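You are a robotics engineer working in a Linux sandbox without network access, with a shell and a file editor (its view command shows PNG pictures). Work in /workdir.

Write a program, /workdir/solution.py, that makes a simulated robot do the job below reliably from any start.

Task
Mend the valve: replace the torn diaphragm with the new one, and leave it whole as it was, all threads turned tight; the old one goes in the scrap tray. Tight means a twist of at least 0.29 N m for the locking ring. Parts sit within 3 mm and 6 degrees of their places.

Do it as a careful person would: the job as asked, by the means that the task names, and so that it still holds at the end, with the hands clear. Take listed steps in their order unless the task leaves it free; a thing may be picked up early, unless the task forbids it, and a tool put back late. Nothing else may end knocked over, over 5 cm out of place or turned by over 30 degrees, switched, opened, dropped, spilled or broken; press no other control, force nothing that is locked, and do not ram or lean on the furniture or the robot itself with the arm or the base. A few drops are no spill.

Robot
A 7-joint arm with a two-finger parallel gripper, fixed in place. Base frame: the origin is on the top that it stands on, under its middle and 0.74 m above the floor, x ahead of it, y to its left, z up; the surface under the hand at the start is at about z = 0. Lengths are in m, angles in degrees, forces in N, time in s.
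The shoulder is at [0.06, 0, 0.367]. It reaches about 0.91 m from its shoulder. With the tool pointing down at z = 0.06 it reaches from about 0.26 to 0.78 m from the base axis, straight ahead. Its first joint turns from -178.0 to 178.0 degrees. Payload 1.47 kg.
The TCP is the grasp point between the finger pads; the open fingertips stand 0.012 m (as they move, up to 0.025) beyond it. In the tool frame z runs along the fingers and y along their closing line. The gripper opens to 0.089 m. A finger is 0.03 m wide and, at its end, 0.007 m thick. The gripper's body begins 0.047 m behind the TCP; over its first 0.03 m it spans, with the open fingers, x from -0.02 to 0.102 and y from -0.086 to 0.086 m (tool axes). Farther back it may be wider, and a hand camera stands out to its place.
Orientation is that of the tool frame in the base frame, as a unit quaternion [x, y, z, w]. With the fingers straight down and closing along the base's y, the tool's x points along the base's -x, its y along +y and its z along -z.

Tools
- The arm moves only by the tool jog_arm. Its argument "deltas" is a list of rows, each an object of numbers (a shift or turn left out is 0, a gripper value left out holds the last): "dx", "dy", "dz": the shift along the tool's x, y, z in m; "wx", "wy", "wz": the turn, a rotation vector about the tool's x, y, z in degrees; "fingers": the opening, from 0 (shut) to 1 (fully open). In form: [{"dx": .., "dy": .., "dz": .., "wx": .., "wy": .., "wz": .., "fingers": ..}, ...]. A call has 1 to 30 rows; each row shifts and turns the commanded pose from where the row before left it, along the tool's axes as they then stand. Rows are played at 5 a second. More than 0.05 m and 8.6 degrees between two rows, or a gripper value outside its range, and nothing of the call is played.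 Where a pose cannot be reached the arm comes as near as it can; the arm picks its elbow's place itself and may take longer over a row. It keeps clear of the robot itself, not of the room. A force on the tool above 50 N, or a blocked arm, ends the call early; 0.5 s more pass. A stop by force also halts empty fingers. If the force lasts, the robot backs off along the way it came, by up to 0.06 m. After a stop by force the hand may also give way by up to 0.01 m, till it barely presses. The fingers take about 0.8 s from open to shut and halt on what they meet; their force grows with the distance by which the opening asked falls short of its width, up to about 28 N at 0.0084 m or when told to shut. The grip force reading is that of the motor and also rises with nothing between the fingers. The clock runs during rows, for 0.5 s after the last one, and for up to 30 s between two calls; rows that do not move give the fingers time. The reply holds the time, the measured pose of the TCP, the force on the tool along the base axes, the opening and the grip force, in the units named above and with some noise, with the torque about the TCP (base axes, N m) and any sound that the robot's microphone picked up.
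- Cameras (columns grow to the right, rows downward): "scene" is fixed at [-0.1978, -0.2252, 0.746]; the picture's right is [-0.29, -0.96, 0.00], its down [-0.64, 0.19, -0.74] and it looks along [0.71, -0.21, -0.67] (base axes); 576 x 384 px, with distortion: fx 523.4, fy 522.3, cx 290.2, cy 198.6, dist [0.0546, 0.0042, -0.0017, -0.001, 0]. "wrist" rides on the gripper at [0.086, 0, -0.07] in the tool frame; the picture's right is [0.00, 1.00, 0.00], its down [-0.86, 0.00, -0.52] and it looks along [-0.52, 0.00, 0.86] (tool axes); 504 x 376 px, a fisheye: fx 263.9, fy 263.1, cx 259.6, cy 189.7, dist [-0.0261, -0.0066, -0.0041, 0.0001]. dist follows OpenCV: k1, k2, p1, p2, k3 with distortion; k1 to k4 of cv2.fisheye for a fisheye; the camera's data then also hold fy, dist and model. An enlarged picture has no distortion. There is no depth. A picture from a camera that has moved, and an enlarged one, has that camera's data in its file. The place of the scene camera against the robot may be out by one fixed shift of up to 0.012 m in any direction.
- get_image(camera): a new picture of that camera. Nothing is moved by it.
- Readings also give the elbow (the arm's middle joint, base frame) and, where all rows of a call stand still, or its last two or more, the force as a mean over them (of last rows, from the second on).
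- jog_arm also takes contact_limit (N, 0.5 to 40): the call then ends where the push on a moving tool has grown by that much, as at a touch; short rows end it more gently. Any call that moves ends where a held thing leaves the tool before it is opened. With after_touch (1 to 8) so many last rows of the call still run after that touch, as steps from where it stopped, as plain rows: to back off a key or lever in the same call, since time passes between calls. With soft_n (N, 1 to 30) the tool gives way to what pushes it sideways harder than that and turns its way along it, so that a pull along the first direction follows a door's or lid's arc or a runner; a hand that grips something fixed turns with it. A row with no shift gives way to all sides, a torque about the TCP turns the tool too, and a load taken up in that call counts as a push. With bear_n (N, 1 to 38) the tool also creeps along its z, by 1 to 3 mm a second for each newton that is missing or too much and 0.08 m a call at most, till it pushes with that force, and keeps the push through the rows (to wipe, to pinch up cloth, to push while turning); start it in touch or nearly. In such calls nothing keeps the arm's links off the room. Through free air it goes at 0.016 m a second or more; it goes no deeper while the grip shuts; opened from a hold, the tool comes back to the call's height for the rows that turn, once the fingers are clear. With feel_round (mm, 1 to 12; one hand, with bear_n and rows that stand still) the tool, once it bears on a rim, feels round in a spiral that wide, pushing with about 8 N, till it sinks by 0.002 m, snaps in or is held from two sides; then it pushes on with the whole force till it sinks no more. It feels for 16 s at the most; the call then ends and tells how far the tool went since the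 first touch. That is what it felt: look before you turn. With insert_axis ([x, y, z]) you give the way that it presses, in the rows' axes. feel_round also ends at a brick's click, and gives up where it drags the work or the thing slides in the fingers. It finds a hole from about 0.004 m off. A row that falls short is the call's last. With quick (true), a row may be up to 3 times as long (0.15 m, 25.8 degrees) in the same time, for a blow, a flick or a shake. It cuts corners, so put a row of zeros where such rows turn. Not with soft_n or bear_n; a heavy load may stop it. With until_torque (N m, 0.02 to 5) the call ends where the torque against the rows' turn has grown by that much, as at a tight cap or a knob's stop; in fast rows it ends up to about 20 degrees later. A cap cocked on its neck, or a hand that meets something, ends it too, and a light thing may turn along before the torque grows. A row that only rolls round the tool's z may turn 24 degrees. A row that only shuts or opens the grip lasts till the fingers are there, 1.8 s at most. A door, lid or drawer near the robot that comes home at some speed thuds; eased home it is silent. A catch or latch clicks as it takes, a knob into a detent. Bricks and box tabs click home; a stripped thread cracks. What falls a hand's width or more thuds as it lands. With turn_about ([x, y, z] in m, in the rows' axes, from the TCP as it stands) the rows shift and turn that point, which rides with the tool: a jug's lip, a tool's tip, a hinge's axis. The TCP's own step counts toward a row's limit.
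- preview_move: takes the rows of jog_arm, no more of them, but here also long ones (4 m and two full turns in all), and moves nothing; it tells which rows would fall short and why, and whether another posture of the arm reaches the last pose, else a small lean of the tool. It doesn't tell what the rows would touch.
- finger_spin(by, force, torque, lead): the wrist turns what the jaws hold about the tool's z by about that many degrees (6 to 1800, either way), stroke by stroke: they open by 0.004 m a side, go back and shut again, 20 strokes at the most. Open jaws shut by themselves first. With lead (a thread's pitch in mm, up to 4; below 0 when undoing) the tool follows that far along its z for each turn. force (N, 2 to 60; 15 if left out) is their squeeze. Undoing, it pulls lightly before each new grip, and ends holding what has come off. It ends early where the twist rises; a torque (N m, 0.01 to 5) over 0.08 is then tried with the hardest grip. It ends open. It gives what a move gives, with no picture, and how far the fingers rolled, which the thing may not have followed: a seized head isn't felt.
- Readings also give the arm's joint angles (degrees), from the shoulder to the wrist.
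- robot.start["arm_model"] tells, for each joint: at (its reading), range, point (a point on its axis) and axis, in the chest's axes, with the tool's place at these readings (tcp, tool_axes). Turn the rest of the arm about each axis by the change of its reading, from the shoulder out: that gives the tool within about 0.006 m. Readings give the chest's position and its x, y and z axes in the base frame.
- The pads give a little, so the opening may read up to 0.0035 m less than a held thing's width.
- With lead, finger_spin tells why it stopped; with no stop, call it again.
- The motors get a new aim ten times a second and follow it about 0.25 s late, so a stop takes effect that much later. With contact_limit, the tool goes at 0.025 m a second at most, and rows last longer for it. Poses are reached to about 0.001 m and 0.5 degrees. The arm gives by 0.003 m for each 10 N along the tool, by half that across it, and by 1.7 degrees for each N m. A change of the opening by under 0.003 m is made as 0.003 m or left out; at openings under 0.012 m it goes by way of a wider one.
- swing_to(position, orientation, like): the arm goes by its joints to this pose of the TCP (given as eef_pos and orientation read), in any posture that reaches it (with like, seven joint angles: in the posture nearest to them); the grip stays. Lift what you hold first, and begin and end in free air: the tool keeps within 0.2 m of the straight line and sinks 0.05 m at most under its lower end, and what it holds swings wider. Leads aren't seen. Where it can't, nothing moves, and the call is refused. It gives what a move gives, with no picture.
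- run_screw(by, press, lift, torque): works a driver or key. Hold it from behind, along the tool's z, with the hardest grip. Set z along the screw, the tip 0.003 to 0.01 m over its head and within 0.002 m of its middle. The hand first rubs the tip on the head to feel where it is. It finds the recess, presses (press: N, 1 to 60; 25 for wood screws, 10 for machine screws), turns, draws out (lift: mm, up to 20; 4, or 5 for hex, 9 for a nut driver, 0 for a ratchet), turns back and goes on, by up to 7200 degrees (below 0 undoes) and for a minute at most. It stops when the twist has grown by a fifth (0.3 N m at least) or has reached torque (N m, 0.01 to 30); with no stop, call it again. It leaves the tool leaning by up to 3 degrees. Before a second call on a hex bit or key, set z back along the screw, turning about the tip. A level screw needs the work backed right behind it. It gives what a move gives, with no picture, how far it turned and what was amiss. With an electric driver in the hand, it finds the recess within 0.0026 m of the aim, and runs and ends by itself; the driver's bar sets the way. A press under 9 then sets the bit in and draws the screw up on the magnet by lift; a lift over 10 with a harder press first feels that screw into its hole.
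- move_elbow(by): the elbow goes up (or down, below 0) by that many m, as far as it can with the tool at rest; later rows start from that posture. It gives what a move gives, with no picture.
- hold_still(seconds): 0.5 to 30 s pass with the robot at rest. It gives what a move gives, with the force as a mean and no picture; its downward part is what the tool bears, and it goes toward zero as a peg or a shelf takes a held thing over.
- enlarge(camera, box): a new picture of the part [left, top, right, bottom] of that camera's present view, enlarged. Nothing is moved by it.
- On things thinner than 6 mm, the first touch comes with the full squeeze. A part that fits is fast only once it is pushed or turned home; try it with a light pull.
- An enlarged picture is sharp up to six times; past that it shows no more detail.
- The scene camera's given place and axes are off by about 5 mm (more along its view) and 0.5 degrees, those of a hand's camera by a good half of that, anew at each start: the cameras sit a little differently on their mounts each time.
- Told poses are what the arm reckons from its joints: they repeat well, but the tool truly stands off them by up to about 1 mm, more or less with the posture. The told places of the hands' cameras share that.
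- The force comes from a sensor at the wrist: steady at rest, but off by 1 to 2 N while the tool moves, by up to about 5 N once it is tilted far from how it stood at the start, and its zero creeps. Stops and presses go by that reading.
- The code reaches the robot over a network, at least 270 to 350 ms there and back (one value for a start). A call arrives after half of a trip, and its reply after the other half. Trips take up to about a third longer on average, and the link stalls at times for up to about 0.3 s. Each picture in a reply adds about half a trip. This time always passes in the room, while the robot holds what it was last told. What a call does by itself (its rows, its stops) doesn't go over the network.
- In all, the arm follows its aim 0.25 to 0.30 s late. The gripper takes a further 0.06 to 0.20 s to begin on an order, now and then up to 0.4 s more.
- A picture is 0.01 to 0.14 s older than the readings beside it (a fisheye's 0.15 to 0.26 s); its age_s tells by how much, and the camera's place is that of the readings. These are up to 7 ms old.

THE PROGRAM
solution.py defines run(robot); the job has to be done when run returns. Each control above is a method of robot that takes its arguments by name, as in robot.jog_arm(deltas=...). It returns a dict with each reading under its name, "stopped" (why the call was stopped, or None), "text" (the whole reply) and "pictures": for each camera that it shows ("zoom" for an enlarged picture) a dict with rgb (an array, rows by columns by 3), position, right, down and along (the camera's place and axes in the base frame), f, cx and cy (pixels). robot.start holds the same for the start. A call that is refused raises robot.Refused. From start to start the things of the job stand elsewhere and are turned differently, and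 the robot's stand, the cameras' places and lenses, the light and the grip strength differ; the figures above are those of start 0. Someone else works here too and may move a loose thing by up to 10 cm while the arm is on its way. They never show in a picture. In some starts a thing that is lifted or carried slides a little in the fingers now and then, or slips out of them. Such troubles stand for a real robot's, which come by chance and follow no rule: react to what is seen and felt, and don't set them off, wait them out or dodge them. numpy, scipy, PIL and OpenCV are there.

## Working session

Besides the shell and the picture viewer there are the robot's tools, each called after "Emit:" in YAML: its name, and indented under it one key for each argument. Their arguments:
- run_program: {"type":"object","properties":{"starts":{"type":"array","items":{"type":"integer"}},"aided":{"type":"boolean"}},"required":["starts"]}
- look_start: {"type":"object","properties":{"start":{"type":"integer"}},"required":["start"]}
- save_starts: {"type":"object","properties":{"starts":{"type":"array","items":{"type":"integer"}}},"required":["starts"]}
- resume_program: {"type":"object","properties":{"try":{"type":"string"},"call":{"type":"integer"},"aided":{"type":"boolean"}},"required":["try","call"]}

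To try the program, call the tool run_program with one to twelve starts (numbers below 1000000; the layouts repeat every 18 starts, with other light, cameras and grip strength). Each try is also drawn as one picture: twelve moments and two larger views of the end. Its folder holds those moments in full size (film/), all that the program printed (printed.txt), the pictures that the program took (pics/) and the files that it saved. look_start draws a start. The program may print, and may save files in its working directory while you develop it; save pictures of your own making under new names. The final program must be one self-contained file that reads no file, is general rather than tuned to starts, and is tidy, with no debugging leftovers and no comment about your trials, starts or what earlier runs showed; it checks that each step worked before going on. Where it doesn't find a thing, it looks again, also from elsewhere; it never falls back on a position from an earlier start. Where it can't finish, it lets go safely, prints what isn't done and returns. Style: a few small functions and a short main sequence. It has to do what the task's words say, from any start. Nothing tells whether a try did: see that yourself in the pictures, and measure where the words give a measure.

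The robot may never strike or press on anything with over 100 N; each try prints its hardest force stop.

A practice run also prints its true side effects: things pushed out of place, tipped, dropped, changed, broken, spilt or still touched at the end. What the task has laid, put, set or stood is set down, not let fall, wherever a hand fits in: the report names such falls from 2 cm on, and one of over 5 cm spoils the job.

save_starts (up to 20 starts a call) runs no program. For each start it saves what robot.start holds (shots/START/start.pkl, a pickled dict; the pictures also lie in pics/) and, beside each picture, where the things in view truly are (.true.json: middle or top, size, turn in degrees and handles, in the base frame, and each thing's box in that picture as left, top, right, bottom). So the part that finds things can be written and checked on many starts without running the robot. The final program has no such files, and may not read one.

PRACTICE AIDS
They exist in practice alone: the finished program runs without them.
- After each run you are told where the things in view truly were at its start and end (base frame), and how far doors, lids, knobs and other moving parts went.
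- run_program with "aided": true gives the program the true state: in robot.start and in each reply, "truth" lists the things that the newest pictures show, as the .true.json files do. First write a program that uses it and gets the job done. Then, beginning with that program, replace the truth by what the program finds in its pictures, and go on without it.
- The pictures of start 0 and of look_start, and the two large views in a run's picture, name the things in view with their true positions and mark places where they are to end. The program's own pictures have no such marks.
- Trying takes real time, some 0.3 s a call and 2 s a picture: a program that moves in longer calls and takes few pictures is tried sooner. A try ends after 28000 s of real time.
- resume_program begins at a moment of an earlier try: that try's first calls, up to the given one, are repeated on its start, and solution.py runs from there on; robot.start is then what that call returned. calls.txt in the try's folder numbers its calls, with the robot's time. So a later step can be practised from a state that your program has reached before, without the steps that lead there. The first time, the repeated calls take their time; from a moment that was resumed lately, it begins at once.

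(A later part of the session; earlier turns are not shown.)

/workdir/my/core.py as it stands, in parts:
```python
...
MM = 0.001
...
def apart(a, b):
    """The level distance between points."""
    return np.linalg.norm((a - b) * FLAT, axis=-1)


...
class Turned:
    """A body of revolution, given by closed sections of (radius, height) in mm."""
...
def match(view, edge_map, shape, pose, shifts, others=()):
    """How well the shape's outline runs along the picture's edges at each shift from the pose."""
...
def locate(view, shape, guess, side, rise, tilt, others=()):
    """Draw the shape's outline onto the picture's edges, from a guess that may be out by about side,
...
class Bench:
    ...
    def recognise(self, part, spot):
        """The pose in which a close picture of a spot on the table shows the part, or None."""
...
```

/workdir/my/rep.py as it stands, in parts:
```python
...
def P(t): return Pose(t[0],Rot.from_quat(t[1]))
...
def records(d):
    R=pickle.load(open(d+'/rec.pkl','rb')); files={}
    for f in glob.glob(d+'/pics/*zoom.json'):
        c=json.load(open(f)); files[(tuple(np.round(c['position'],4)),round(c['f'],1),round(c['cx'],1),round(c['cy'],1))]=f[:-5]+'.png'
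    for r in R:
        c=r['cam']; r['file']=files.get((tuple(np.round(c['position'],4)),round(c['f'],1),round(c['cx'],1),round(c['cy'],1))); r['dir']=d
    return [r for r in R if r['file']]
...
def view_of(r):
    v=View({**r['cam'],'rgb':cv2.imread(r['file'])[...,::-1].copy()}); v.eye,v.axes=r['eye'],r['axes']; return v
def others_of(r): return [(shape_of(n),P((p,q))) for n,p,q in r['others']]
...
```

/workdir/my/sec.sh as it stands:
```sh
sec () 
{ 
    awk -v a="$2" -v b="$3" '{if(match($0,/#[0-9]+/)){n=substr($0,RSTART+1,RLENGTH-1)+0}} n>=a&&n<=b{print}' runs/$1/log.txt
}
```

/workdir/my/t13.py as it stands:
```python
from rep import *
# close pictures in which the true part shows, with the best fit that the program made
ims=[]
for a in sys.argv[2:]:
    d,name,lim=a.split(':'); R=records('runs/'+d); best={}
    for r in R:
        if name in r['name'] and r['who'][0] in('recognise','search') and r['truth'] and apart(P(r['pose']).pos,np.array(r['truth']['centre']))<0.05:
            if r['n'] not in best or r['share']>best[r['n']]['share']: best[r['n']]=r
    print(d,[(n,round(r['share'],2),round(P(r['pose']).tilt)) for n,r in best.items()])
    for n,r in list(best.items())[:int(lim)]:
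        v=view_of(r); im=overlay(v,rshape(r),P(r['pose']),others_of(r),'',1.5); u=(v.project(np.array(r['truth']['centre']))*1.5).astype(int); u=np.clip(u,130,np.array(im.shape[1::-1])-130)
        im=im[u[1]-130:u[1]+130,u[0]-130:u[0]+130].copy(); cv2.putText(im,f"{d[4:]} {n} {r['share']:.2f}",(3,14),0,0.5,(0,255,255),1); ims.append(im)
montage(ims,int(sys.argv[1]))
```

```bash
cd /workdir; python3 my/t13.py 5 030_start148:ring:3 030_start150:ring:3 030_start152:plate:12 2>&1 | cut -c1-600; . my/sec.sh; sec 030_start148 813 875 | grep -E "RECOG"; sec 030_start150 658 731 | grep RECOG; sec 030_start148 1258 1398 | grep RECOG; sec 030_start152 1047 1161 | grep RECOG
```

```text
030_start148 [(248, np.float32(0.36), 44), (255, np.float32(0.52), 87), (276, np.float32(0.55), 0), (279, np.float32(0.54), 0), (494, np.float32(0.52), 0), (501, np.float32(0.51), 10), (821, np.float32(0.44), 0), (830, np.float32(0.39), 1), (835, np.float32(0.4), 180), (851, np.float32(0.33), 0), (880, np.float32(0.44), 0), (887, np.float32(0.39), 1), (892, np.float32(0.41), 180), (910, np.float32(0.33), 180), (937, np.float32(0.44), 0), (944, np.float32(0.38), 180), (957, np.float32(0.37), 180), (990, np.float32(0.34), 180)]
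030_start150 [(162, np.float32(0.64), 0), (165, np.float32(0.61), 24), (276, np.float32(0.55), 0), (283, np.float32(0.57), 0), (468, np.float32(0.58), 0), (471, np.float32(0.57), 162), (668, np.float32(0.44), 180), (688, np.float32(0.48), 180), (695, np.float32(0.42), 180), (736, np.float32(0.44), 179), (770, np.float32(0.48), 180), (777, np.float32(0.44), 180), (837, np.float32(0.45), 180), (864, np.float32(0.42), 180), (910, np.float32(0.56), 161), (917, np.float32(0.66), 0), (949, np.float32(0.47), 10), (954, np.float32(0.51), 159), (1037, np.float32(0.19), 89), (1122, np.float32(0.39), 45)
030_start152 [(322, np.float32(0.94), 170), (325, np.float32(0.74), 161), (365, np.float32(0.89), 167), (368, np.float32(0.81), 175), (389, np.float32(0.85), 167), (392, np.float32(0.91), 175), (413, np.float32(0.85), 167), (416, np.float32(0.85), 166), (437, np.float32(0.85), 167), (440, np.float32(0.89), 166), (461, np.float32(0.8), 136), (464, np.float32(0.79), 136), (485, np.float32(0.78), 0), (488, np.float32(0.92), 0), (1055, np.float32(0.75), 0), (1098, np.float32(0.81), 0), (1132, np.float32(0.71), 0), (1166, np.float32(0.77), 0), (1209, np.float32(0.81), 0), (1229, np.float32(0.75), 0
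  RECOG locking ring 821 [280.0 -223.6 0.0] true none
  RECOG locking ring 830 [264.5 -253.3 0.0] true none
  RECOG locking ring 835 [286.5 -233.4 0.0] true none
  RECOG locking ring 837 [124.5 -89.4 0.0] false none
  RECOG locking ring 839 [16.5 -95.4 0.0] false none
  RECOG locking ring 849 [564.0 -95.8 0.0] false none
  RECOG locking ring 851 [284.0 -259.8 0.0] true none
  RECOG locking ring 853 [508.0 -33.8 0.0] false none
  RECOG locking ring 858 [723.5 -193.8 0.0] false none
  RECOG locking ring 860 [583.5 -123.8 0.0] false none
  RECOG locking ring 862 [621.5 -167.8 0.0] false none
  RECOG locking ring 869 [721.5 -185.9 0.0] false none
  RECOG locking ring 871 [561.5 -35.9 0.0] false none
  RECOG locking ring 873 [649.5 -21.9 0.0] false none
  RECOG locking ring 666 [500.0 -381.1 0.0] false none
  RECOG locking ring 668 [374.0 -275.1 0.0] true none
  RECOG locking ring 670 [568.0 -267.1 0.0] false none
  RECOG locking ring 677 [392.5 -458.8 0.0] false none
  RECOG locking ring 679 [282.5 -338.8 0.0] false none
  RECOG locking ring 684 [-25.5 -98.9 0.0] false none
  RECOG locking ring 686 [132.5 -86.9 0.0] false none
  RECOG locking ring 688 [338.5 -256.9 0.0] false none
  RECOG locking ring 693 [500.0 -380.9 0.0] false none
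  RECOG locking ring 695 [374.0 -258.9 0.0] true none
  RECOG locking ring 702 [406.0 -7.3 0.0] false none
  RECOG locking ring 704 [506.0 72.7 0.0] false none
  RECOG locking ring 706 [74.0 18.7 0.0] false none
  RECOG locking ring 711 [543.5 -95.3 0.0] false none
  RECOG locking ring 713 [501.5 -379.3 0.0] false none
  RECOG locking ring 715 [731.5 -225.3 0.0] false none
  RECOG locking ring 722 [543.5 42.6 0.0] false none
  RECOG locking ring 724 [667.5 -117.4 0.0] false none
  RECOG locking ring 726 [451.5 -7.4 0.0] false -> tilt 108 err [58.8 232.1 20.5]
  RECOG locking ring 729 [432.8 -32.9 0.0] false none
  RECOG valve spring 1274 [289.4 -219.7 0.0] false none
  RECOG valve spring 1280 [259.4 -257.7 0.0] false none
  RECOG valve spring 1286 [289.4 -247.7 0.0] false none
  RECOG valve spring 1311 [259.9 -247.4 0.0] false none
  RECOG valve spring 1317 [277.9 -255.4 0.0] false none
  RECOG valve spring 1323 [405.9 -481.4 0.0] false none
  RECOG valve spring 1334 [-36.1 -99.5 0.0] false none
  RECOG valve spring 1336 [133.9 -93.5 0.0] false -> tilt 90 err [-325.4 294.4 4.7]
  RECOG valve spring 1339 [145.6 -79.6 0.0] false none
  RECOG valve spring 1341 [243.9 -227.5 0.0] false none
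  RECOG valve spring 1346 [397.4 -359.5 0.0] false none
  RECOG valve spring 1348 [447.4 -523.5 0.0] false none
  RECOG valve spring 1357 [245.4 -221.9 0.0] false none
  RECOG valve spring 1359 [561.4 -109.9 0.0] false none
  RECOG valve spring 1365 [293.4 -237.9 0.0] false none
  RECOG valve spring 1370 [706.9 -181.9 0.0] false none
  RECOG valve spring 1372 [776.9 -265.9 0.0] false -> tilt 41 err [320.8 115.0 4.8]
  RECOG valve spring 1375 [791.8 -259.0 0.0] false -> tilt 90 err [286.4 150.2 4.6]
  RECOG valve spring 1377 [794.9 -331.9 0.0] false -> tilt 112 err [293.0 53.5 6.3]
  RECOG valve spring 1384 [764.0 -320.5 0.0] false none
  RECOG valve spring 1395 [660.9 -34.0 0.0] false -> tilt 91 err [194.1 350.1 3.8]
  RECOG valve spring 1398 [665.1 -23.9 0.0] false -> tilt 88 err [199.4 346.5 4.7]
  RECOG support plate 1055 [435.0 -345.1 0.0] true none
  RECOG support plate 1057 [301.0 -233.1 0.0] false none
  RECOG support plate 1059 [467.0 -481.1 0.0] false none
  RECOG support plate 1070 [371.5 -502.8 0.0] false none
  RECOG support plate 1072 [335.5 -740.8 0.0] false none
  RECOG support plate 1074 [171.5 -568.8 0.0] false none
  RECOG support plate 1083 [295.5 -232.9 0.0] false none
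  RECOG support plate 1085 [139.5 -86.9 0.0] false none
  RECOG support plate 1087 [353.5 -274.9 0.0] false none
  RECOG support plate 1094 [377.0 -500.9 0.0] false none
  RECOG support plate 1096 [467.0 -484.9 0.0] false none
  RECOG support plate 1098 [427.0 -370.9 0.0] true none
  RECOG support plate 1107 [511.0 -119.3 0.0] false none
  RECOG support plate 1109 [453.0 16.7 0.0] false none
  RECOG support plate 1111 [395.0 40.7 0.0] false none
  RECOG support plate 1126 [584.5 -207.3 0.0] false none
  RECOG support plate 1132 [438.5 -349.3 0.0] true none
  RECOG support plate 1138 [684.5 -247.3 0.0] false none
  RECOG support plate 1155 [578.5 -13.4 0.0] false none
  RECOG support plate 1157 [712.5 -159.4 0.0] false none
  RECOG support plate 1159 [738.5 -189.4 0.0] false none
```

View /workdir/my/t.png

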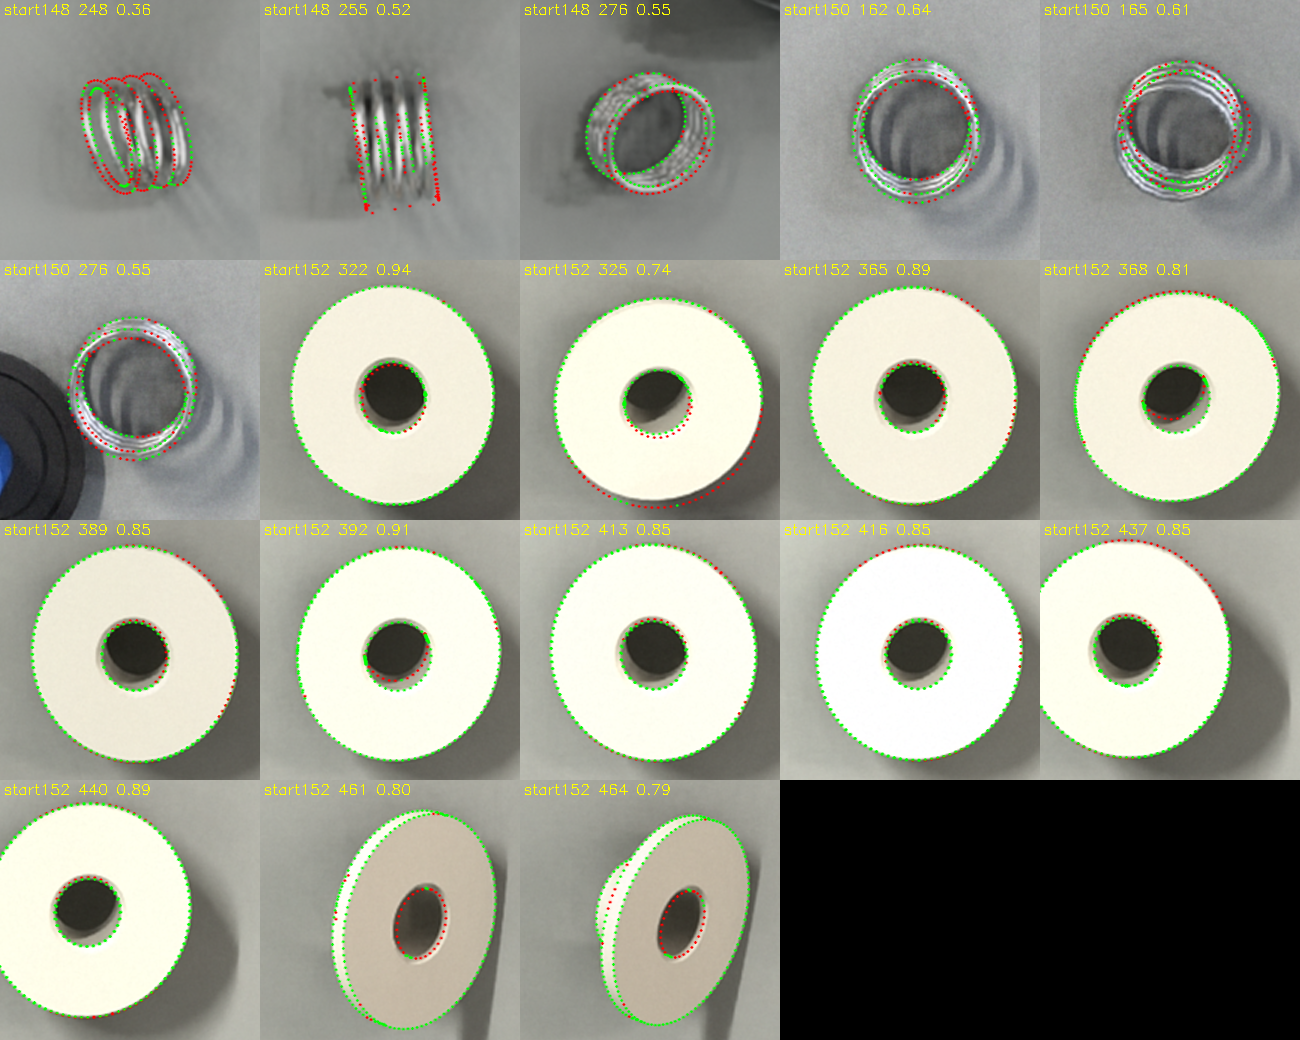

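```bash
cd /workdir; python3 my/rep.py 3 runs/030_start150 668:locking 688:locking 695:locking 2>&1 | cut -c1-300; . my/sec.sh; sec 030_start152 369 386 | grep -v -E "SEE|stands" | cut -c1-130;  sec 030_start152 1054 1055 | cut -c1-150 | head -5; grep -E "STANDUP|FOUND|TROUBLE" runs/030_start152/log.txt | sed -n 3,22p | cut -c1-140
```

```text
   #369 t630.4 1  p[416.0 -536.6 340.4] w55.1 F[-0.4, 0.3, -0.5] M0.0  
   #370 t633.5 11  p[394.3 -489.9 339.8] w55.1 F[-0.1, -0.1, -0.5] M-0.02  
   #371 t640.1 14 contact_limit=5 p[394.2 -490.4 200.0] w55.1 F[-0.3, 0.2, -0.4] M0.0  
   #372 t641.8 2 contact_limit=5 p[394.3 -491.0 180.5] w55.1 F[-0.3, 0.0, -0.2] M0.0  
   #373 t644.2 7  p[393.9 -491.1 180.7] w55.1 F[-0.2, 0.2, -0.2] M-0.01  
   #374 t651.1 16 contact_limit=5 p[394.8 -491.4 29.4] w55.1 F[-0.4, -0.1, -0.2] M0.0  
   #375 t652.9 1  p[394.9 -491.2 29.7] w38.2 F[-0.2, 0.0, 0.0] M0.0  
   #376 t655.3 7  p[394.3 -489.8 160.2] w38.2 F[-0.2, 0.1, -0.5] M-0.01  
      MOVED support plate [395.0 -491.0 0.0]->[395.0 -490.0 130.0] tilt 180
   #377 t657.6 7  p[395.2 -491.0 160.8] w38.2 F[-0.4, 0.6, 0.0] M-0.02  
   #378 t658.7 1  p[380.7 -497.1 160.3] w38.2 F[0.5, 0.3, -1.0] M-0.03  
      MOVED support plate [396.0 -491.0 131.0]->[381.0 -497.0 131.0] tilt 180
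   #379 t660.8 5  p[379.5 -497.8 80.6] w38.2 F[-0.3, 0.0, -0.2] M0.02  
      MOVED support plate [381.0 -497.0 131.0]->[389.0 -510.0 56.0] tilt 141
   #380 t665.7 22 contact_limit=4 p[379.7 -497.3 28.3] w38.2 F[-0.2, 0.0, -0.1] M0.01 STOP 
      MOVED support plate [389.0 -510.0 56.0]->[389.0 -509.0 4.0] tilt 145
   #381 t667.0 1  p[379.7 -497.3 28.2] w54.7 F[-0.1, 0.0, -0.6] M0.0  
      MOVED support plate [389.0 -509.0 4.0]->[396.0 -514.0 0.0] tilt 180
   #382 t669.4 7  p[379.4 -496.8 159.5] w54.7 F[-0.5, 0.3, -0.3] M0.01  
   #383 t671.4 5  p[379.5 -496.3 159.8] w54.7 F[0.1, 0.1, 0.3] M0.0  
SEARCH support plate 383
   #384 t674.2 9  p[379.5 -495.9 340.5] w54.7 F[-0.3, 0.2, -0.4] M0.01  
   #385 t677.4 11  p[379.4 -496.6 339.8] w54.7 F[-0.2, 0.3, 0.0] M0.0  
   #386 t678.7 zoom seconds=0.5 p[379.3 -496.7 339.8] w54.7 F[-0.1, 0.0, -0.6] M0.0  
   #1054 t1875.0 zoom seconds=0.5 p[380.1 -356.2 339.9] w15.8 F[0.1, 0.7, -0.5] M0.0  
  SEE #1055 support plate recognise<_brec share 0.75 at [444.4 -357.2 0.5] tilt 0.2 dguess [-0.6 -0.1 0.5] err [-0.6 0.8 0.5] ttilt 0
     stands 0.56
  SEE #1055 support plate recognise<_brec share 0.49 at [442.5 -358.2 9.6] tilt 178.3 dguess [1.5 0.9 -4.4] err [-2.7 -0.2 -4.4] ttilt 0
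     stands 0.50
TROUBLE 315 the support plate slipped out of the fingers
FOUND support plate 325 [394.3 -490.9 13.9] tilt 174 bearing 80 err [-0.5 0.8 -0.0] true [0.395, -0.491, 0.007] 180
FOUND support plate 368 [394.5 -491.0 14.0] tilt 175 bearing 76 err [-0.3 0.7 0.1] true [0.395, -0.491, 0.007] 180
STANDUP support plate 368
FOUND support plate 392 [395.2 -513.6 13.9] tilt 175 bearing 68 err [-0.6 1.0 -0.1] true [0.396, -0.514, 0.007] 180
STANDUP support plate 392
FOUND support plate 416 [395.7 -518.9 14.4] tilt 175 bearing 67 err [-1.0 0.7 0.4] true [0.397, -0.519, 0.007] 180
STANDUP support plate 416
FOUND support plate 440 [395.6 -517.5 13.8] tilt 175 bearing 69 err [5.8 -5.9 -4.2] true [0.39, -0.511, 0.011] 142
STANDUP support plate 440
FOUND support plate 464 [384.9 -505.2 16.0] tilt 136 bearing -53 err [-0.1 0.9 0.0] true [0.388, -0.51, 0.011] 135
STANDUP support plate 464
TROUBLE 479 the support plate cannot be got at
FOUND support plate 488 [384.8 -494.1 0.5] tilt 0 bearing -42 err [-0.2 0.8 0.5] true [0.385, -0.495, 0.007] 0
TROUBLE 545 the new diaphragm slipped out of the fingers
FOUND new diaphragm 574 [464.6 -371.6 18.0] tilt 132 bearing 39 err [-1.0 0.5 -0.3] true [0.472, -0.367, 0.011] 132
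FOUND new diaphragm 618 [464.6 -372.0 18.1] tilt 131 bearing 39 err [-1.0 0.2 -0.2] true [0.472, -0.367, 0.011] 132
STANDUP new diaphragm 618
FOUND new diaphragm 642 [265.9 -459.8 17.9] tilt 131 bearing -20 err [-0.3 0.4 -0.3] true [0.274, -0.463, 0.011] 131
STANDUP new diaphragm 642
```

View /workdir/my/t.png

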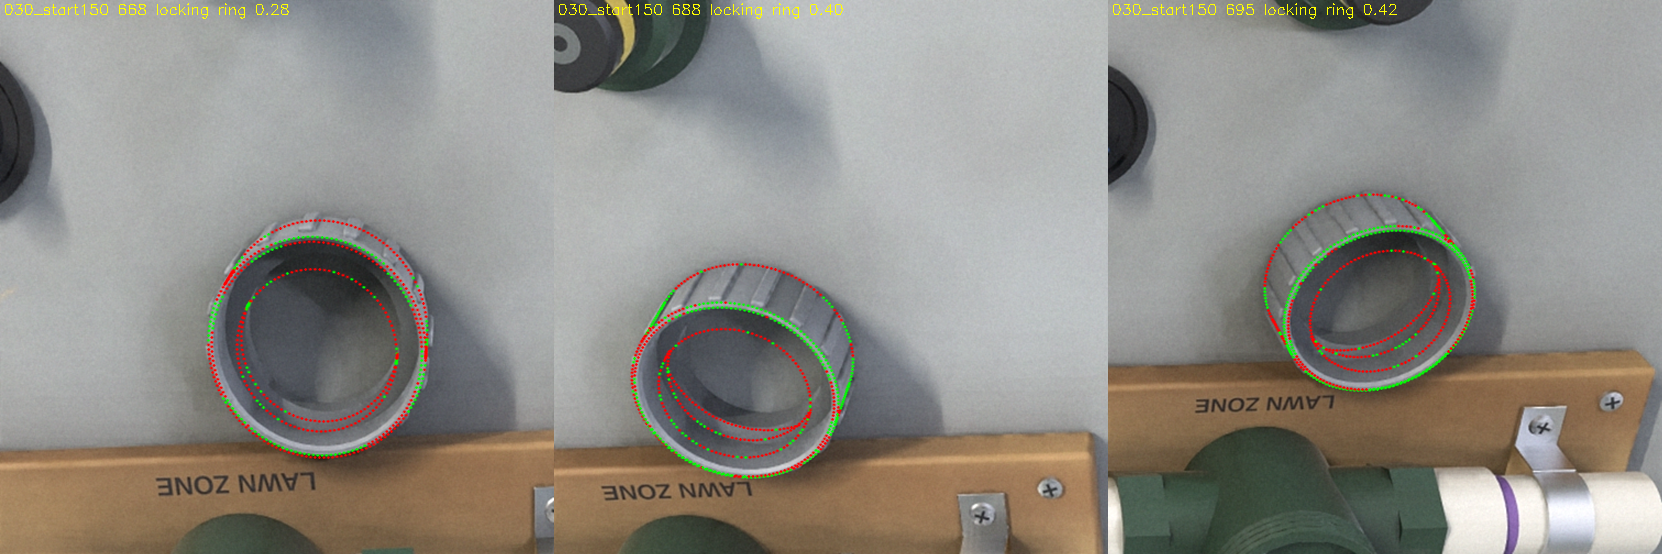

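```bash
cd /workdir; cat my/rep.py | head -40; cat > my/t20.py <<'E'
from rep import *
import itertools
up=[];down=[]
for d in ('030_start148','030_start150','030_start147','030_start149'):
    R=records('runs/'+d); seen=set()
    for r in R:
        if r['name']=='locking ring' and r['truth'] and apart(P(r['pose']).pos,np.array(r['truth']['centre']))<0.004 and r['truth']['centre'][2]<0.02 and abs(P(r['pose']).tilt-r['truth']['tilt'])<5 and r['n'] not in seen:
            seen.add(r['n']); (down if r['truth']['tilt']>90 else up).append(r)
down=down[:3]+down[-3:]; up=up[::4]
print(len(up),len(down))
for r in up+down: r['v']=view_of(r)
def sc(sec,L): 
    s=Turned(sec); return np.array([locate(r['v'],s,P(r['pose']),MM,MM,2,others_of(r))[1] for r in L])
for ri,zs in [(27,15),(26.5,15),(26,15),(25.6,15),(26,10),(26,12),(26,17),(26,19)]:
    sec=[(ri,0),(28.5,0),(28.5,23),(27.5,24),(20.9,24),(20.9,zs),(ri,zs)]
    print(ri,zs,sc(sec,down).round(2),sc(sec,up).mean().round(3))
E
cd /workdir; PYTHONPATH=my python3 my/t20.py
```

```text
import sys; sys.path.insert(0,'my')
from core import *
import pickle,glob,json,os
PARTS={p.name:p for p in (TORN,NEW,PLATE,SPRING,BONNET,RING)}
def shape_of(n): return Jaws(n) if isinstance(n,float) else BODY if n=='body' else WHOLE_VALVE if n=='whole' else PARTS[n].shape
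def P(t): return Pose(t[0],Rot.from_quat(t[1]))
def foot(t):
    h={'locking ring':.024,'valve bonnet':.041,'valve spring':.014,'support plate':.014}.get(t['name'],.022); return np.array(t['centre'])-[0,0,h/2]
def fmt(v): return '['+' '.join(f'{x*1000:.1f}' for x in v)+']'
def records(d):
    R=pickle.load(open(d+'/rec.pkl','rb')); files={}
    for f in glob.glob(d+'/pics/*zoom.json'):
        c=json.load(open(f)); files[(tuple(np.round(c['position'],4)),round(c['f'],1),round(c['cx'],1),round(c['cy'],1))]=f[:-5]+'.png'
    for r in R:
        c=r['cam']; r['file']=files.get((tuple(np.round(c['position'],4)),round(c['f'],1),round(c['cx'],1),round(c['cy'],1))); r['dir']=d
    return [r for r in R if r['file']]
def rshape(r): return Squeezed(shape_of(r['name']),r['squeeze']) if r.get('squeeze',1)!=1 else shape_of(r['name'])
def view_of(r):
    v=View({**r['cam'],'rgb':cv2.imread(r['file'])[...,::-1].copy()}); v.eye,v.axes=r['eye'],r['axes']; return v
def others_of(r): return [(shape_of(n),P((p,q))) for n,p,q in r['others']]
def overlay(v,S,pose,others,text='',scale=1.2):
    im=cv2.resize(v.picture['rgb'][...,::-1].copy(),None,fx=scale,fy=scale,interpolation=cv2.INTER_CUBIC)
    pts,al=outline(v,S,pose,others,1.2*MM)
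    if len(pts):
        reach=0.4*max(MM,3*v.pixel(pose.pos)); _,o,c=nearest_edges(v,pts,al,reach)
        for u,ok in zip((v.project(pts)+.5)*scale-.5,(abs(o)<reach/2)&(c>0.3)): cv2.circle(im,tuple(np.round(u*16).astype(int)),12,(0,255,0) if ok else (0,0,255),-1,cv2.LINE_AA,4)
    cv2.putText(im,text,(3,14),0,0.5,(0,255,255),1); return im
def montage(ims,nc,out='my/t.png'):
    h=max(i.shape[0] for i in ims); w=max(i.shape[1] for i in ims); M=np.zeros((-(-len(ims)//nc)*h,nc*w,3),np.uint8)
    for k,i in enumerate(ims): M[k//nc*h:k//nc*h+i.shape[0],k%nc*w:k%nc*w+i.shape[1]]=i
    cv2.imwrite(out,M)
if __name__=='__main__':
    ims=[]; sc=float(os.environ.get('S',1.1))
    for a in sys.argv[2:]:
        if a.startswith('runs/'): R=records(a); continue
        n,_,key=a.partition(':')
        for r in R:
            if r['n']==int(n) and key in r['name']:
                ims.append(overlay(view_of(r),rshape(r),P(r['pose']),others_of(r),f"{r['dir'][5:]} {r['n']} {r['name']} {r['share']:.2f}",sc)); break
    montage(ims,int(sys.argv[1]))Traceback (most recent call last):
  File "/workdir/my/t20.py", line 1, in <module>
    from rep import *
  File "/workdir/my/rep.py", line 2, in <module>
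    from core import *
  File "/workdir/my/core.py", line 8, in <module>
    import cv2
ModuleNotFoundError: No module named 'cv2'
```

```bash
cd /workdir; python3 my/t20.py
```

```text
6 6
27 15 [0.43 0.39 0.4  0.44 0.45 0.42] 0.684
26.5 15 [0.55 0.38 0.46 0.43 0.6  0.43] 0.673
26 15 [0.49 0.38 0.47 0.44 0.54 0.43] 0.665
25.6 15 [0.38 0.33 0.37 0.44 0.46 0.42] 0.662
26 10 [0.44 0.33 0.41 0.36 0.48 0.36] 0.608
26 12 [0.46 0.33 0.42 0.37 0.52 0.37] 0.599
26 17 [0.44 0.34 0.39 0.37 0.51 0.34] 0.594
26 19 [0.44 0.29 0.4  0.37 0.51 0.33] 0.593
```

```bash
cd /workdir; python3 - <<'E'
s=open('my/t20.py').read()
s=s[:s.index('for ri,zs')]+'''
for ro,ri,ex in [(28.5,26.4,[]),(28.5,26.4,[(26.4,5)]),(28.5,26.4,[(26.4,7)]),(28.5,26.4,[(26.4,9)]),(28.2,26.4,[]),(28.0,26.4,[]),(28.2,26.1,[]),(28.8,26.6,[])]:
    sec=[(ri,0),(ro,0),(28.5,23),(27.5,24),(20.9,24),(20.9,15)]+ex
    print(ro,ri,ex,sc(sec,down).round(2),sc(sec,up).mean().round(3))
'''
open('my/t20.py','w').write(s)
E
python3 my/t20.py
```

```text
6 6
28.5 26.4 [] [0.54 0.42 0.43 0.38 0.65 0.34] 0.674
28.5 26.4 [(26.4, 5)] [0.49 0.37 0.4  0.35 0.6  0.31] 0.652
28.5 26.4 [(26.4, 7)] [0.51 0.37 0.38 0.34 0.6  0.34] 0.658
28.5 26.4 [(26.4, 9)] [0.51 0.37 0.39 0.34 0.61 0.31] 0.676
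28.2 26.4 [] [0.55 0.45 0.41 0.42 0.54 0.41] 0.65
28.0 26.4 [] [0.49 0.44 0.47 0.47 0.43 0.44] 0.648
28.2 26.1 [] [0.55 0.44 0.41 0.41 0.6  0.4 ] 0.645
28.8 26.6 [] [0.46 0.37 0.44 0.4  0.54 0.4 ] 0.665
```

```bash
cd /workdir; cat > my/t21.py <<'E'
import re,glob,sys,collections,numpy as np
out=collections.defaultdict(list)
for f in sum([glob.glob(a+'/log.txt') for a in sys.argv[1:]],[]):
    cur=[];last=None
    for l in open(f):
        m=re.match(r'  SEE #(\d+) (\w+ \w+) recognise.* share ([\d.]+) at .* tilt ([\d.]+) dguess.*err \[(.*)\] ttilt (\d+)',l)
        if m: last=m; continue
        if 'stands' in l and last: cur.append((float(last[3]),float(l.split()[1]),float(last[4]),np.linalg.norm(np.array(last[5].split(),float)),int(last[6]))); last=None
        if 'RECOG' in l:
            if ' true ' in l and len(cur)==11 and min(c[3] for c in cur)<4:
                s=[c[0]+c[1] for c in cur]; out[(' '.join(l.split()[1:3]),int(round(cur[0][4]/10)*10))].append((s[0],max(s[1:6]),max(s[6:])))
            cur=[]
for k in sorted(out):
    a=np.array(out[k]); print(k,len(a),'stand-topple',np.quantile(a[:,0]-a[:,1],[0,.1,.5,.9,1]).round(2),'best-lean',np.quantile(a[:,:2].max(1)-a[:,2],[0,.1,.5,1]).round(2),'best',np.quantile(a.max(1),[0,.1,.5]).round(2))
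E
python3 my/t21.py 'runs/030*'
```

```text
('locking ring', 0) 8 stand-topple [0.58 0.61 0.68 0.69 0.69] best-lean [0.13 0.14 0.28 0.35] best [1.11 1.12 1.25]
('locking ring', 180) 18 stand-topple [-0.21 -0.19 -0.07 -0.01  0.01] best-lean [0.13 0.14 0.17 0.29] best [0.66 0.68 0.86]
('new diaphragm', 0) 18 stand-topple [0.54 0.59 0.73 0.9  0.94] best-lean [0.12 0.17 0.31 0.66] best [1.47 1.49 1.58]
('new diaphragm', 30) 6 stand-topple [-0.44 -0.44 -0.28 -0.18 -0.17] best-lean [-0.54 -0.52 -0.1  -0.02] best [0.78 0.81 0.9 ]
('new diaphragm', 130) 14 stand-topple [-1.14 -1.1  -0.96 -0.81 -0.55] best-lean [0.21 0.25 0.44 0.89] best [1.22 1.25 1.36]
('support plate', 0) 35 stand-topple [-0.07  0.22  0.29  0.44  0.49] best-lean [-0.03 -0.01  0.1   0.49] best [1.23 1.31 1.39]
('support plate', 130) 12 stand-topple [-1.14 -1.1  -1.   -0.92 -0.85] best-lean [0.05 0.14 0.42 0.74] best [1.22 1.22 1.28]
('support plate', 140) 8 stand-topple [-1.07 -1.03 -1.01 -0.98 -0.96] best-lean [0.26 0.39 0.5  0.64] best [1.26 1.29 1.33]
('support plate', 180) 10 stand-topple [-1.04 -1.02 -0.97 -0.92 -0.89] best-lean [-0.09 -0.04  0.02  0.07] best [1.43 1.46 1.54]
('valve bonnet', 0) 8 stand-topple [0.74 0.76 0.82 0.97 0.98] best-lean [0.29 0.34 0.43 0.63] best [1.22 1.22 1.25]
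('valve bonnet', 90) 1 stand-topple [-0.1 -0.1 -0.1 -0.1 -0.1] best-lean [-0.03 -0.03 -0.03 -0.03] best [0.42 0.42 0.42]
('valve bonnet', 110) 13 stand-topple [-0.99 -0.96 -0.89 -0.8  -0.44] best-lean [0.   0.   0.   0.74] best [0.56 1.01 1.15]
('valve spring', 0) 32 stand-topple [0.22 0.37 0.58 0.75 0.96] best-lean [-0.23 -0.15  0.04  0.21] best [0.96 0.99 1.05]
('valve spring', 30) 2 stand-topple [0.15 0.18 0.28 0.38 0.41] best-lean [-0.15 -0.15 -0.14 -0.13] best [0.9  0.9  0.91]
('valve spring', 90) 14 stand-topple [-0.68 -0.62 -0.48 -0.22 -0.2 ] best-lean [-0.08 -0.01  0.09  0.37] best [0.68 0.68 0.72]
('valve spring', 180) 4 stand-topple [0.54 0.55 0.59 0.65 0.67] best-lean [0.03 0.04 0.09 0.2 ] best [0.99 1.   1.03]
```

```bash
cd /workdir; python3 - <<'E'
s=open('my/t21.py').read()
s=s.replace("            cur=[]\n","            if ' false ' in l and cur and min(c[3] for c in cur)>30: F[' '.join(l.split()[1:3])].append(max((round(c[0]+c[1],2),c[0],c[1],c[2],f[9:17],l.split()[3]) for c in cur))\n            cur=[]\n").replace("out=coll","F=collections.defaultdict(list);out=coll")
s=s[:s.index('for k in sorted(out)')]+'''
for k in F:
    L=sorted(F[k],reverse=True); print(k,len(L)); print('   ',[x[:4] for x in L if x[0]<0.95][:14], sum(x[0]>=0.95 for x in L))
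'''
open('my/t22.py','w').write(s)
E
python3 my/t22.py 'runs/030*'; . my/sec.sh; sec 030_start151 1293 1400 | grep -B14 "RECOG.*true" | grep -A1 -E "share 0.[4-9]" | cut -c1-160
```

```text
locking ring 118
    [(0.94, 0.55, 0.39, 89.5), (0.94, 0.52, 0.42, 111.9), (0.93, 0.53, 0.4, 112.1), (0.93, 0.53, 0.4, 112.0), (0.93, 0.48, 0.45, 90.5), (0.92, 0.44, 0.48, 179.3), (0.92, 0.41, 0.51, 89.8), (0.91, 0.43, 0.48, 89.6), (0.91, 0.42, 0.49, 179.4), (0.91, 0.42, 0.49, 89.7), (0.9, 0.51, 0.39, 89.5), (0.89, 0.45, 0.44, 108.0), (0.89, 0.42, 0.47, 179.5), (0.88, 0.45, 0.43, 179.6)] 6
valve spring 159
    [(0.84, 0.41, 0.43, 21.4), (0.81, 0.45, 0.36, 22.5), (0.81, 0.34, 0.47, 40.9), (0.79, 0.48, 0.31, 90.7), (0.79, 0.42, 0.37, 109.6), (0.78, 0.43, 0.35, 160.7), (0.75, 0.46, 0.29, 108.9), (0.75, 0.38, 0.37, 90.0), (0.74, 0.41, 0.33, 90.0), (0.74, 0.36, 0.38, 109.3), (0.74, 0.34, 0.4, 110.4), (0.73, 0.33, 0.4, 108.2), (0.72, 0.44, 0.28, 86.3), (0.72, 0.43, 0.29, 86.5)] 6
new diaphragm 109
    [(0.91, 0.49, 0.42, 18.6), (0.89, 0.48, 0.41, 17.7), (0.88, 0.48, 0.4, 17.2), (0.82, 0.43, 0.39, 109.6), (0.75, 0.39, 0.36, 160.9), (0.74, 0.38, 0.36, 160.6), (0.74, 0.38, 0.36, 0.7), (0.74, 0.36, 0.38, 160.2), (0.72, 0.37, 0.35, 0.6), (0.71, 0.35, 0.36, 151.7), (0.7, 0.31, 0.39, 107.5), (0.69, 0.35, 0.34, 127.8), (0.69, 0.33, 0.36, 107.6), (0.68, 0.37, 0.31, 43.4)] 5
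support plate 99
    [(0.92, 0.64, 0.28, 139.8), (0.92, 0.63, 0.29, 140.4), (0.88, 0.46, 0.42, 159.6), (0.87, 0.59, 0.28, 139.0), (0.86, 0.59, 0.27, 131.6), (0.86, 0.44, 0.42, 176.5), (0.86, 0.41, 0.45, 109.4), (0.86, 0.4, 0.46, 109.5), (0.85, 0.58, 0.27, 135.0), (0.85, 0.43, 0.42, 176.7), (0.84, 0.42, 0.42, 176.8), (0.82, 0.38, 0.44, 160.5), (0.8, 0.53, 0.27, 133.9), (0.78, 0.34, 0.44, 108.7)] 7
valve bonnet 72
    [(0.68, 0.35, 0.33, 153.5), (0.67, 0.33, 0.34, 153.6), (0.66, 0.29, 0.37, 163.6), (0.55, 0.22, 0.33, 160.4), (0.53, 0.2, 0.33, 157.8), (0.52, 0.29, 0.23, 160.9), (0.52, 0.28, 0.24, 157.4), (0.52, 0.28, 0.24, 153.1), (0.52, 0.28, 0.24, 113.7), (0.52, 0.27, 0.25, 158.5), (0.52, 0.19, 0.33, 160.7), (0.51, 0.29, 0.22, 158.6), (0.51, 0.27, 0.24, 159.0), (0.51, 0.27, 0.24, 158.4)] 0
  SEE #1336 new diaphragm recognise<_brec share 0.79 at [387.3 -242.7 9.4] tilt 31.9 dguess [0.4 1.5 1.2] err [0.2 0.2 -1.3] ttilt 32
     stands 0.68
```

```bash
cd /workdir; . my/sec.sh; sec 030_start151 1293 1605 | grep -E "RECOG.*true" | cut -c1-160; sec 030_start151 1337 1339 | cut -c1-160 | grep -A1 -E "tilt (2|3|4)[0-9]\.|#133[78]"; python3 my/t13.py 4 030_start151:new:12 | cut -c1-400
```

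```text
  RECOG new diaphragm 1301 [378.8 -250.7 0.0] true none
  RECOG new diaphragm 1323 [369.0 -238.7 0.0] true none
  RECOG new diaphragm 1336 [381.0 -256.2 0.0] true -> tilt 32 err [0.2 0.2 -1.3]
  RECOG new diaphragm 1343 [383.2 -246.8 0.0] true none
  RECOG new diaphragm 1405 [378.8 -252.7 0.0] true none
  RECOG new diaphragm 1443 [369.0 -238.7 0.0] true none
  RECOG new diaphragm 1456 [381.0 -256.2 0.0] true none
  RECOG new diaphragm 1510 [378.8 -250.7 0.0] true none
  RECOG new diaphragm 1548 [369.0 -236.7 0.0] true none
  RECOG new diaphragm 1561 [381.0 -256.2 0.0] true -> tilt 32 err [0.0 -0.2 -0.8]
  RECOG new diaphragm 1564 [383.0 -247.2 0.0] true none
   #1337 t2337.8 11  p[366.3 -165.3 339.8] w15.8 F[0.6, -1.0, -0.9] M0.04  
   #1338 t2339.1 zoom seconds=0.5 p[366.4 -165.3 339.8] w15.8 F[0.6, -0.9, -0.9] M0.04  
030_start151 [(1301, np.float32(0.34), 168), (1323, np.float32(0.35), 29), (1336, np.float32(0.79), 32), (1343, np.float32(0.36), 160), (1405, np.float32(0.33), 131), (1443, np.float32(0.34), 28), (1456, np.float32(0.39), 125), (1510, np.float32(0.42), 174), (1548, np.float32(0.32), 135), (1561, np.float32(0.81), 32), (1564, np.float32(0.39), 154)]
```

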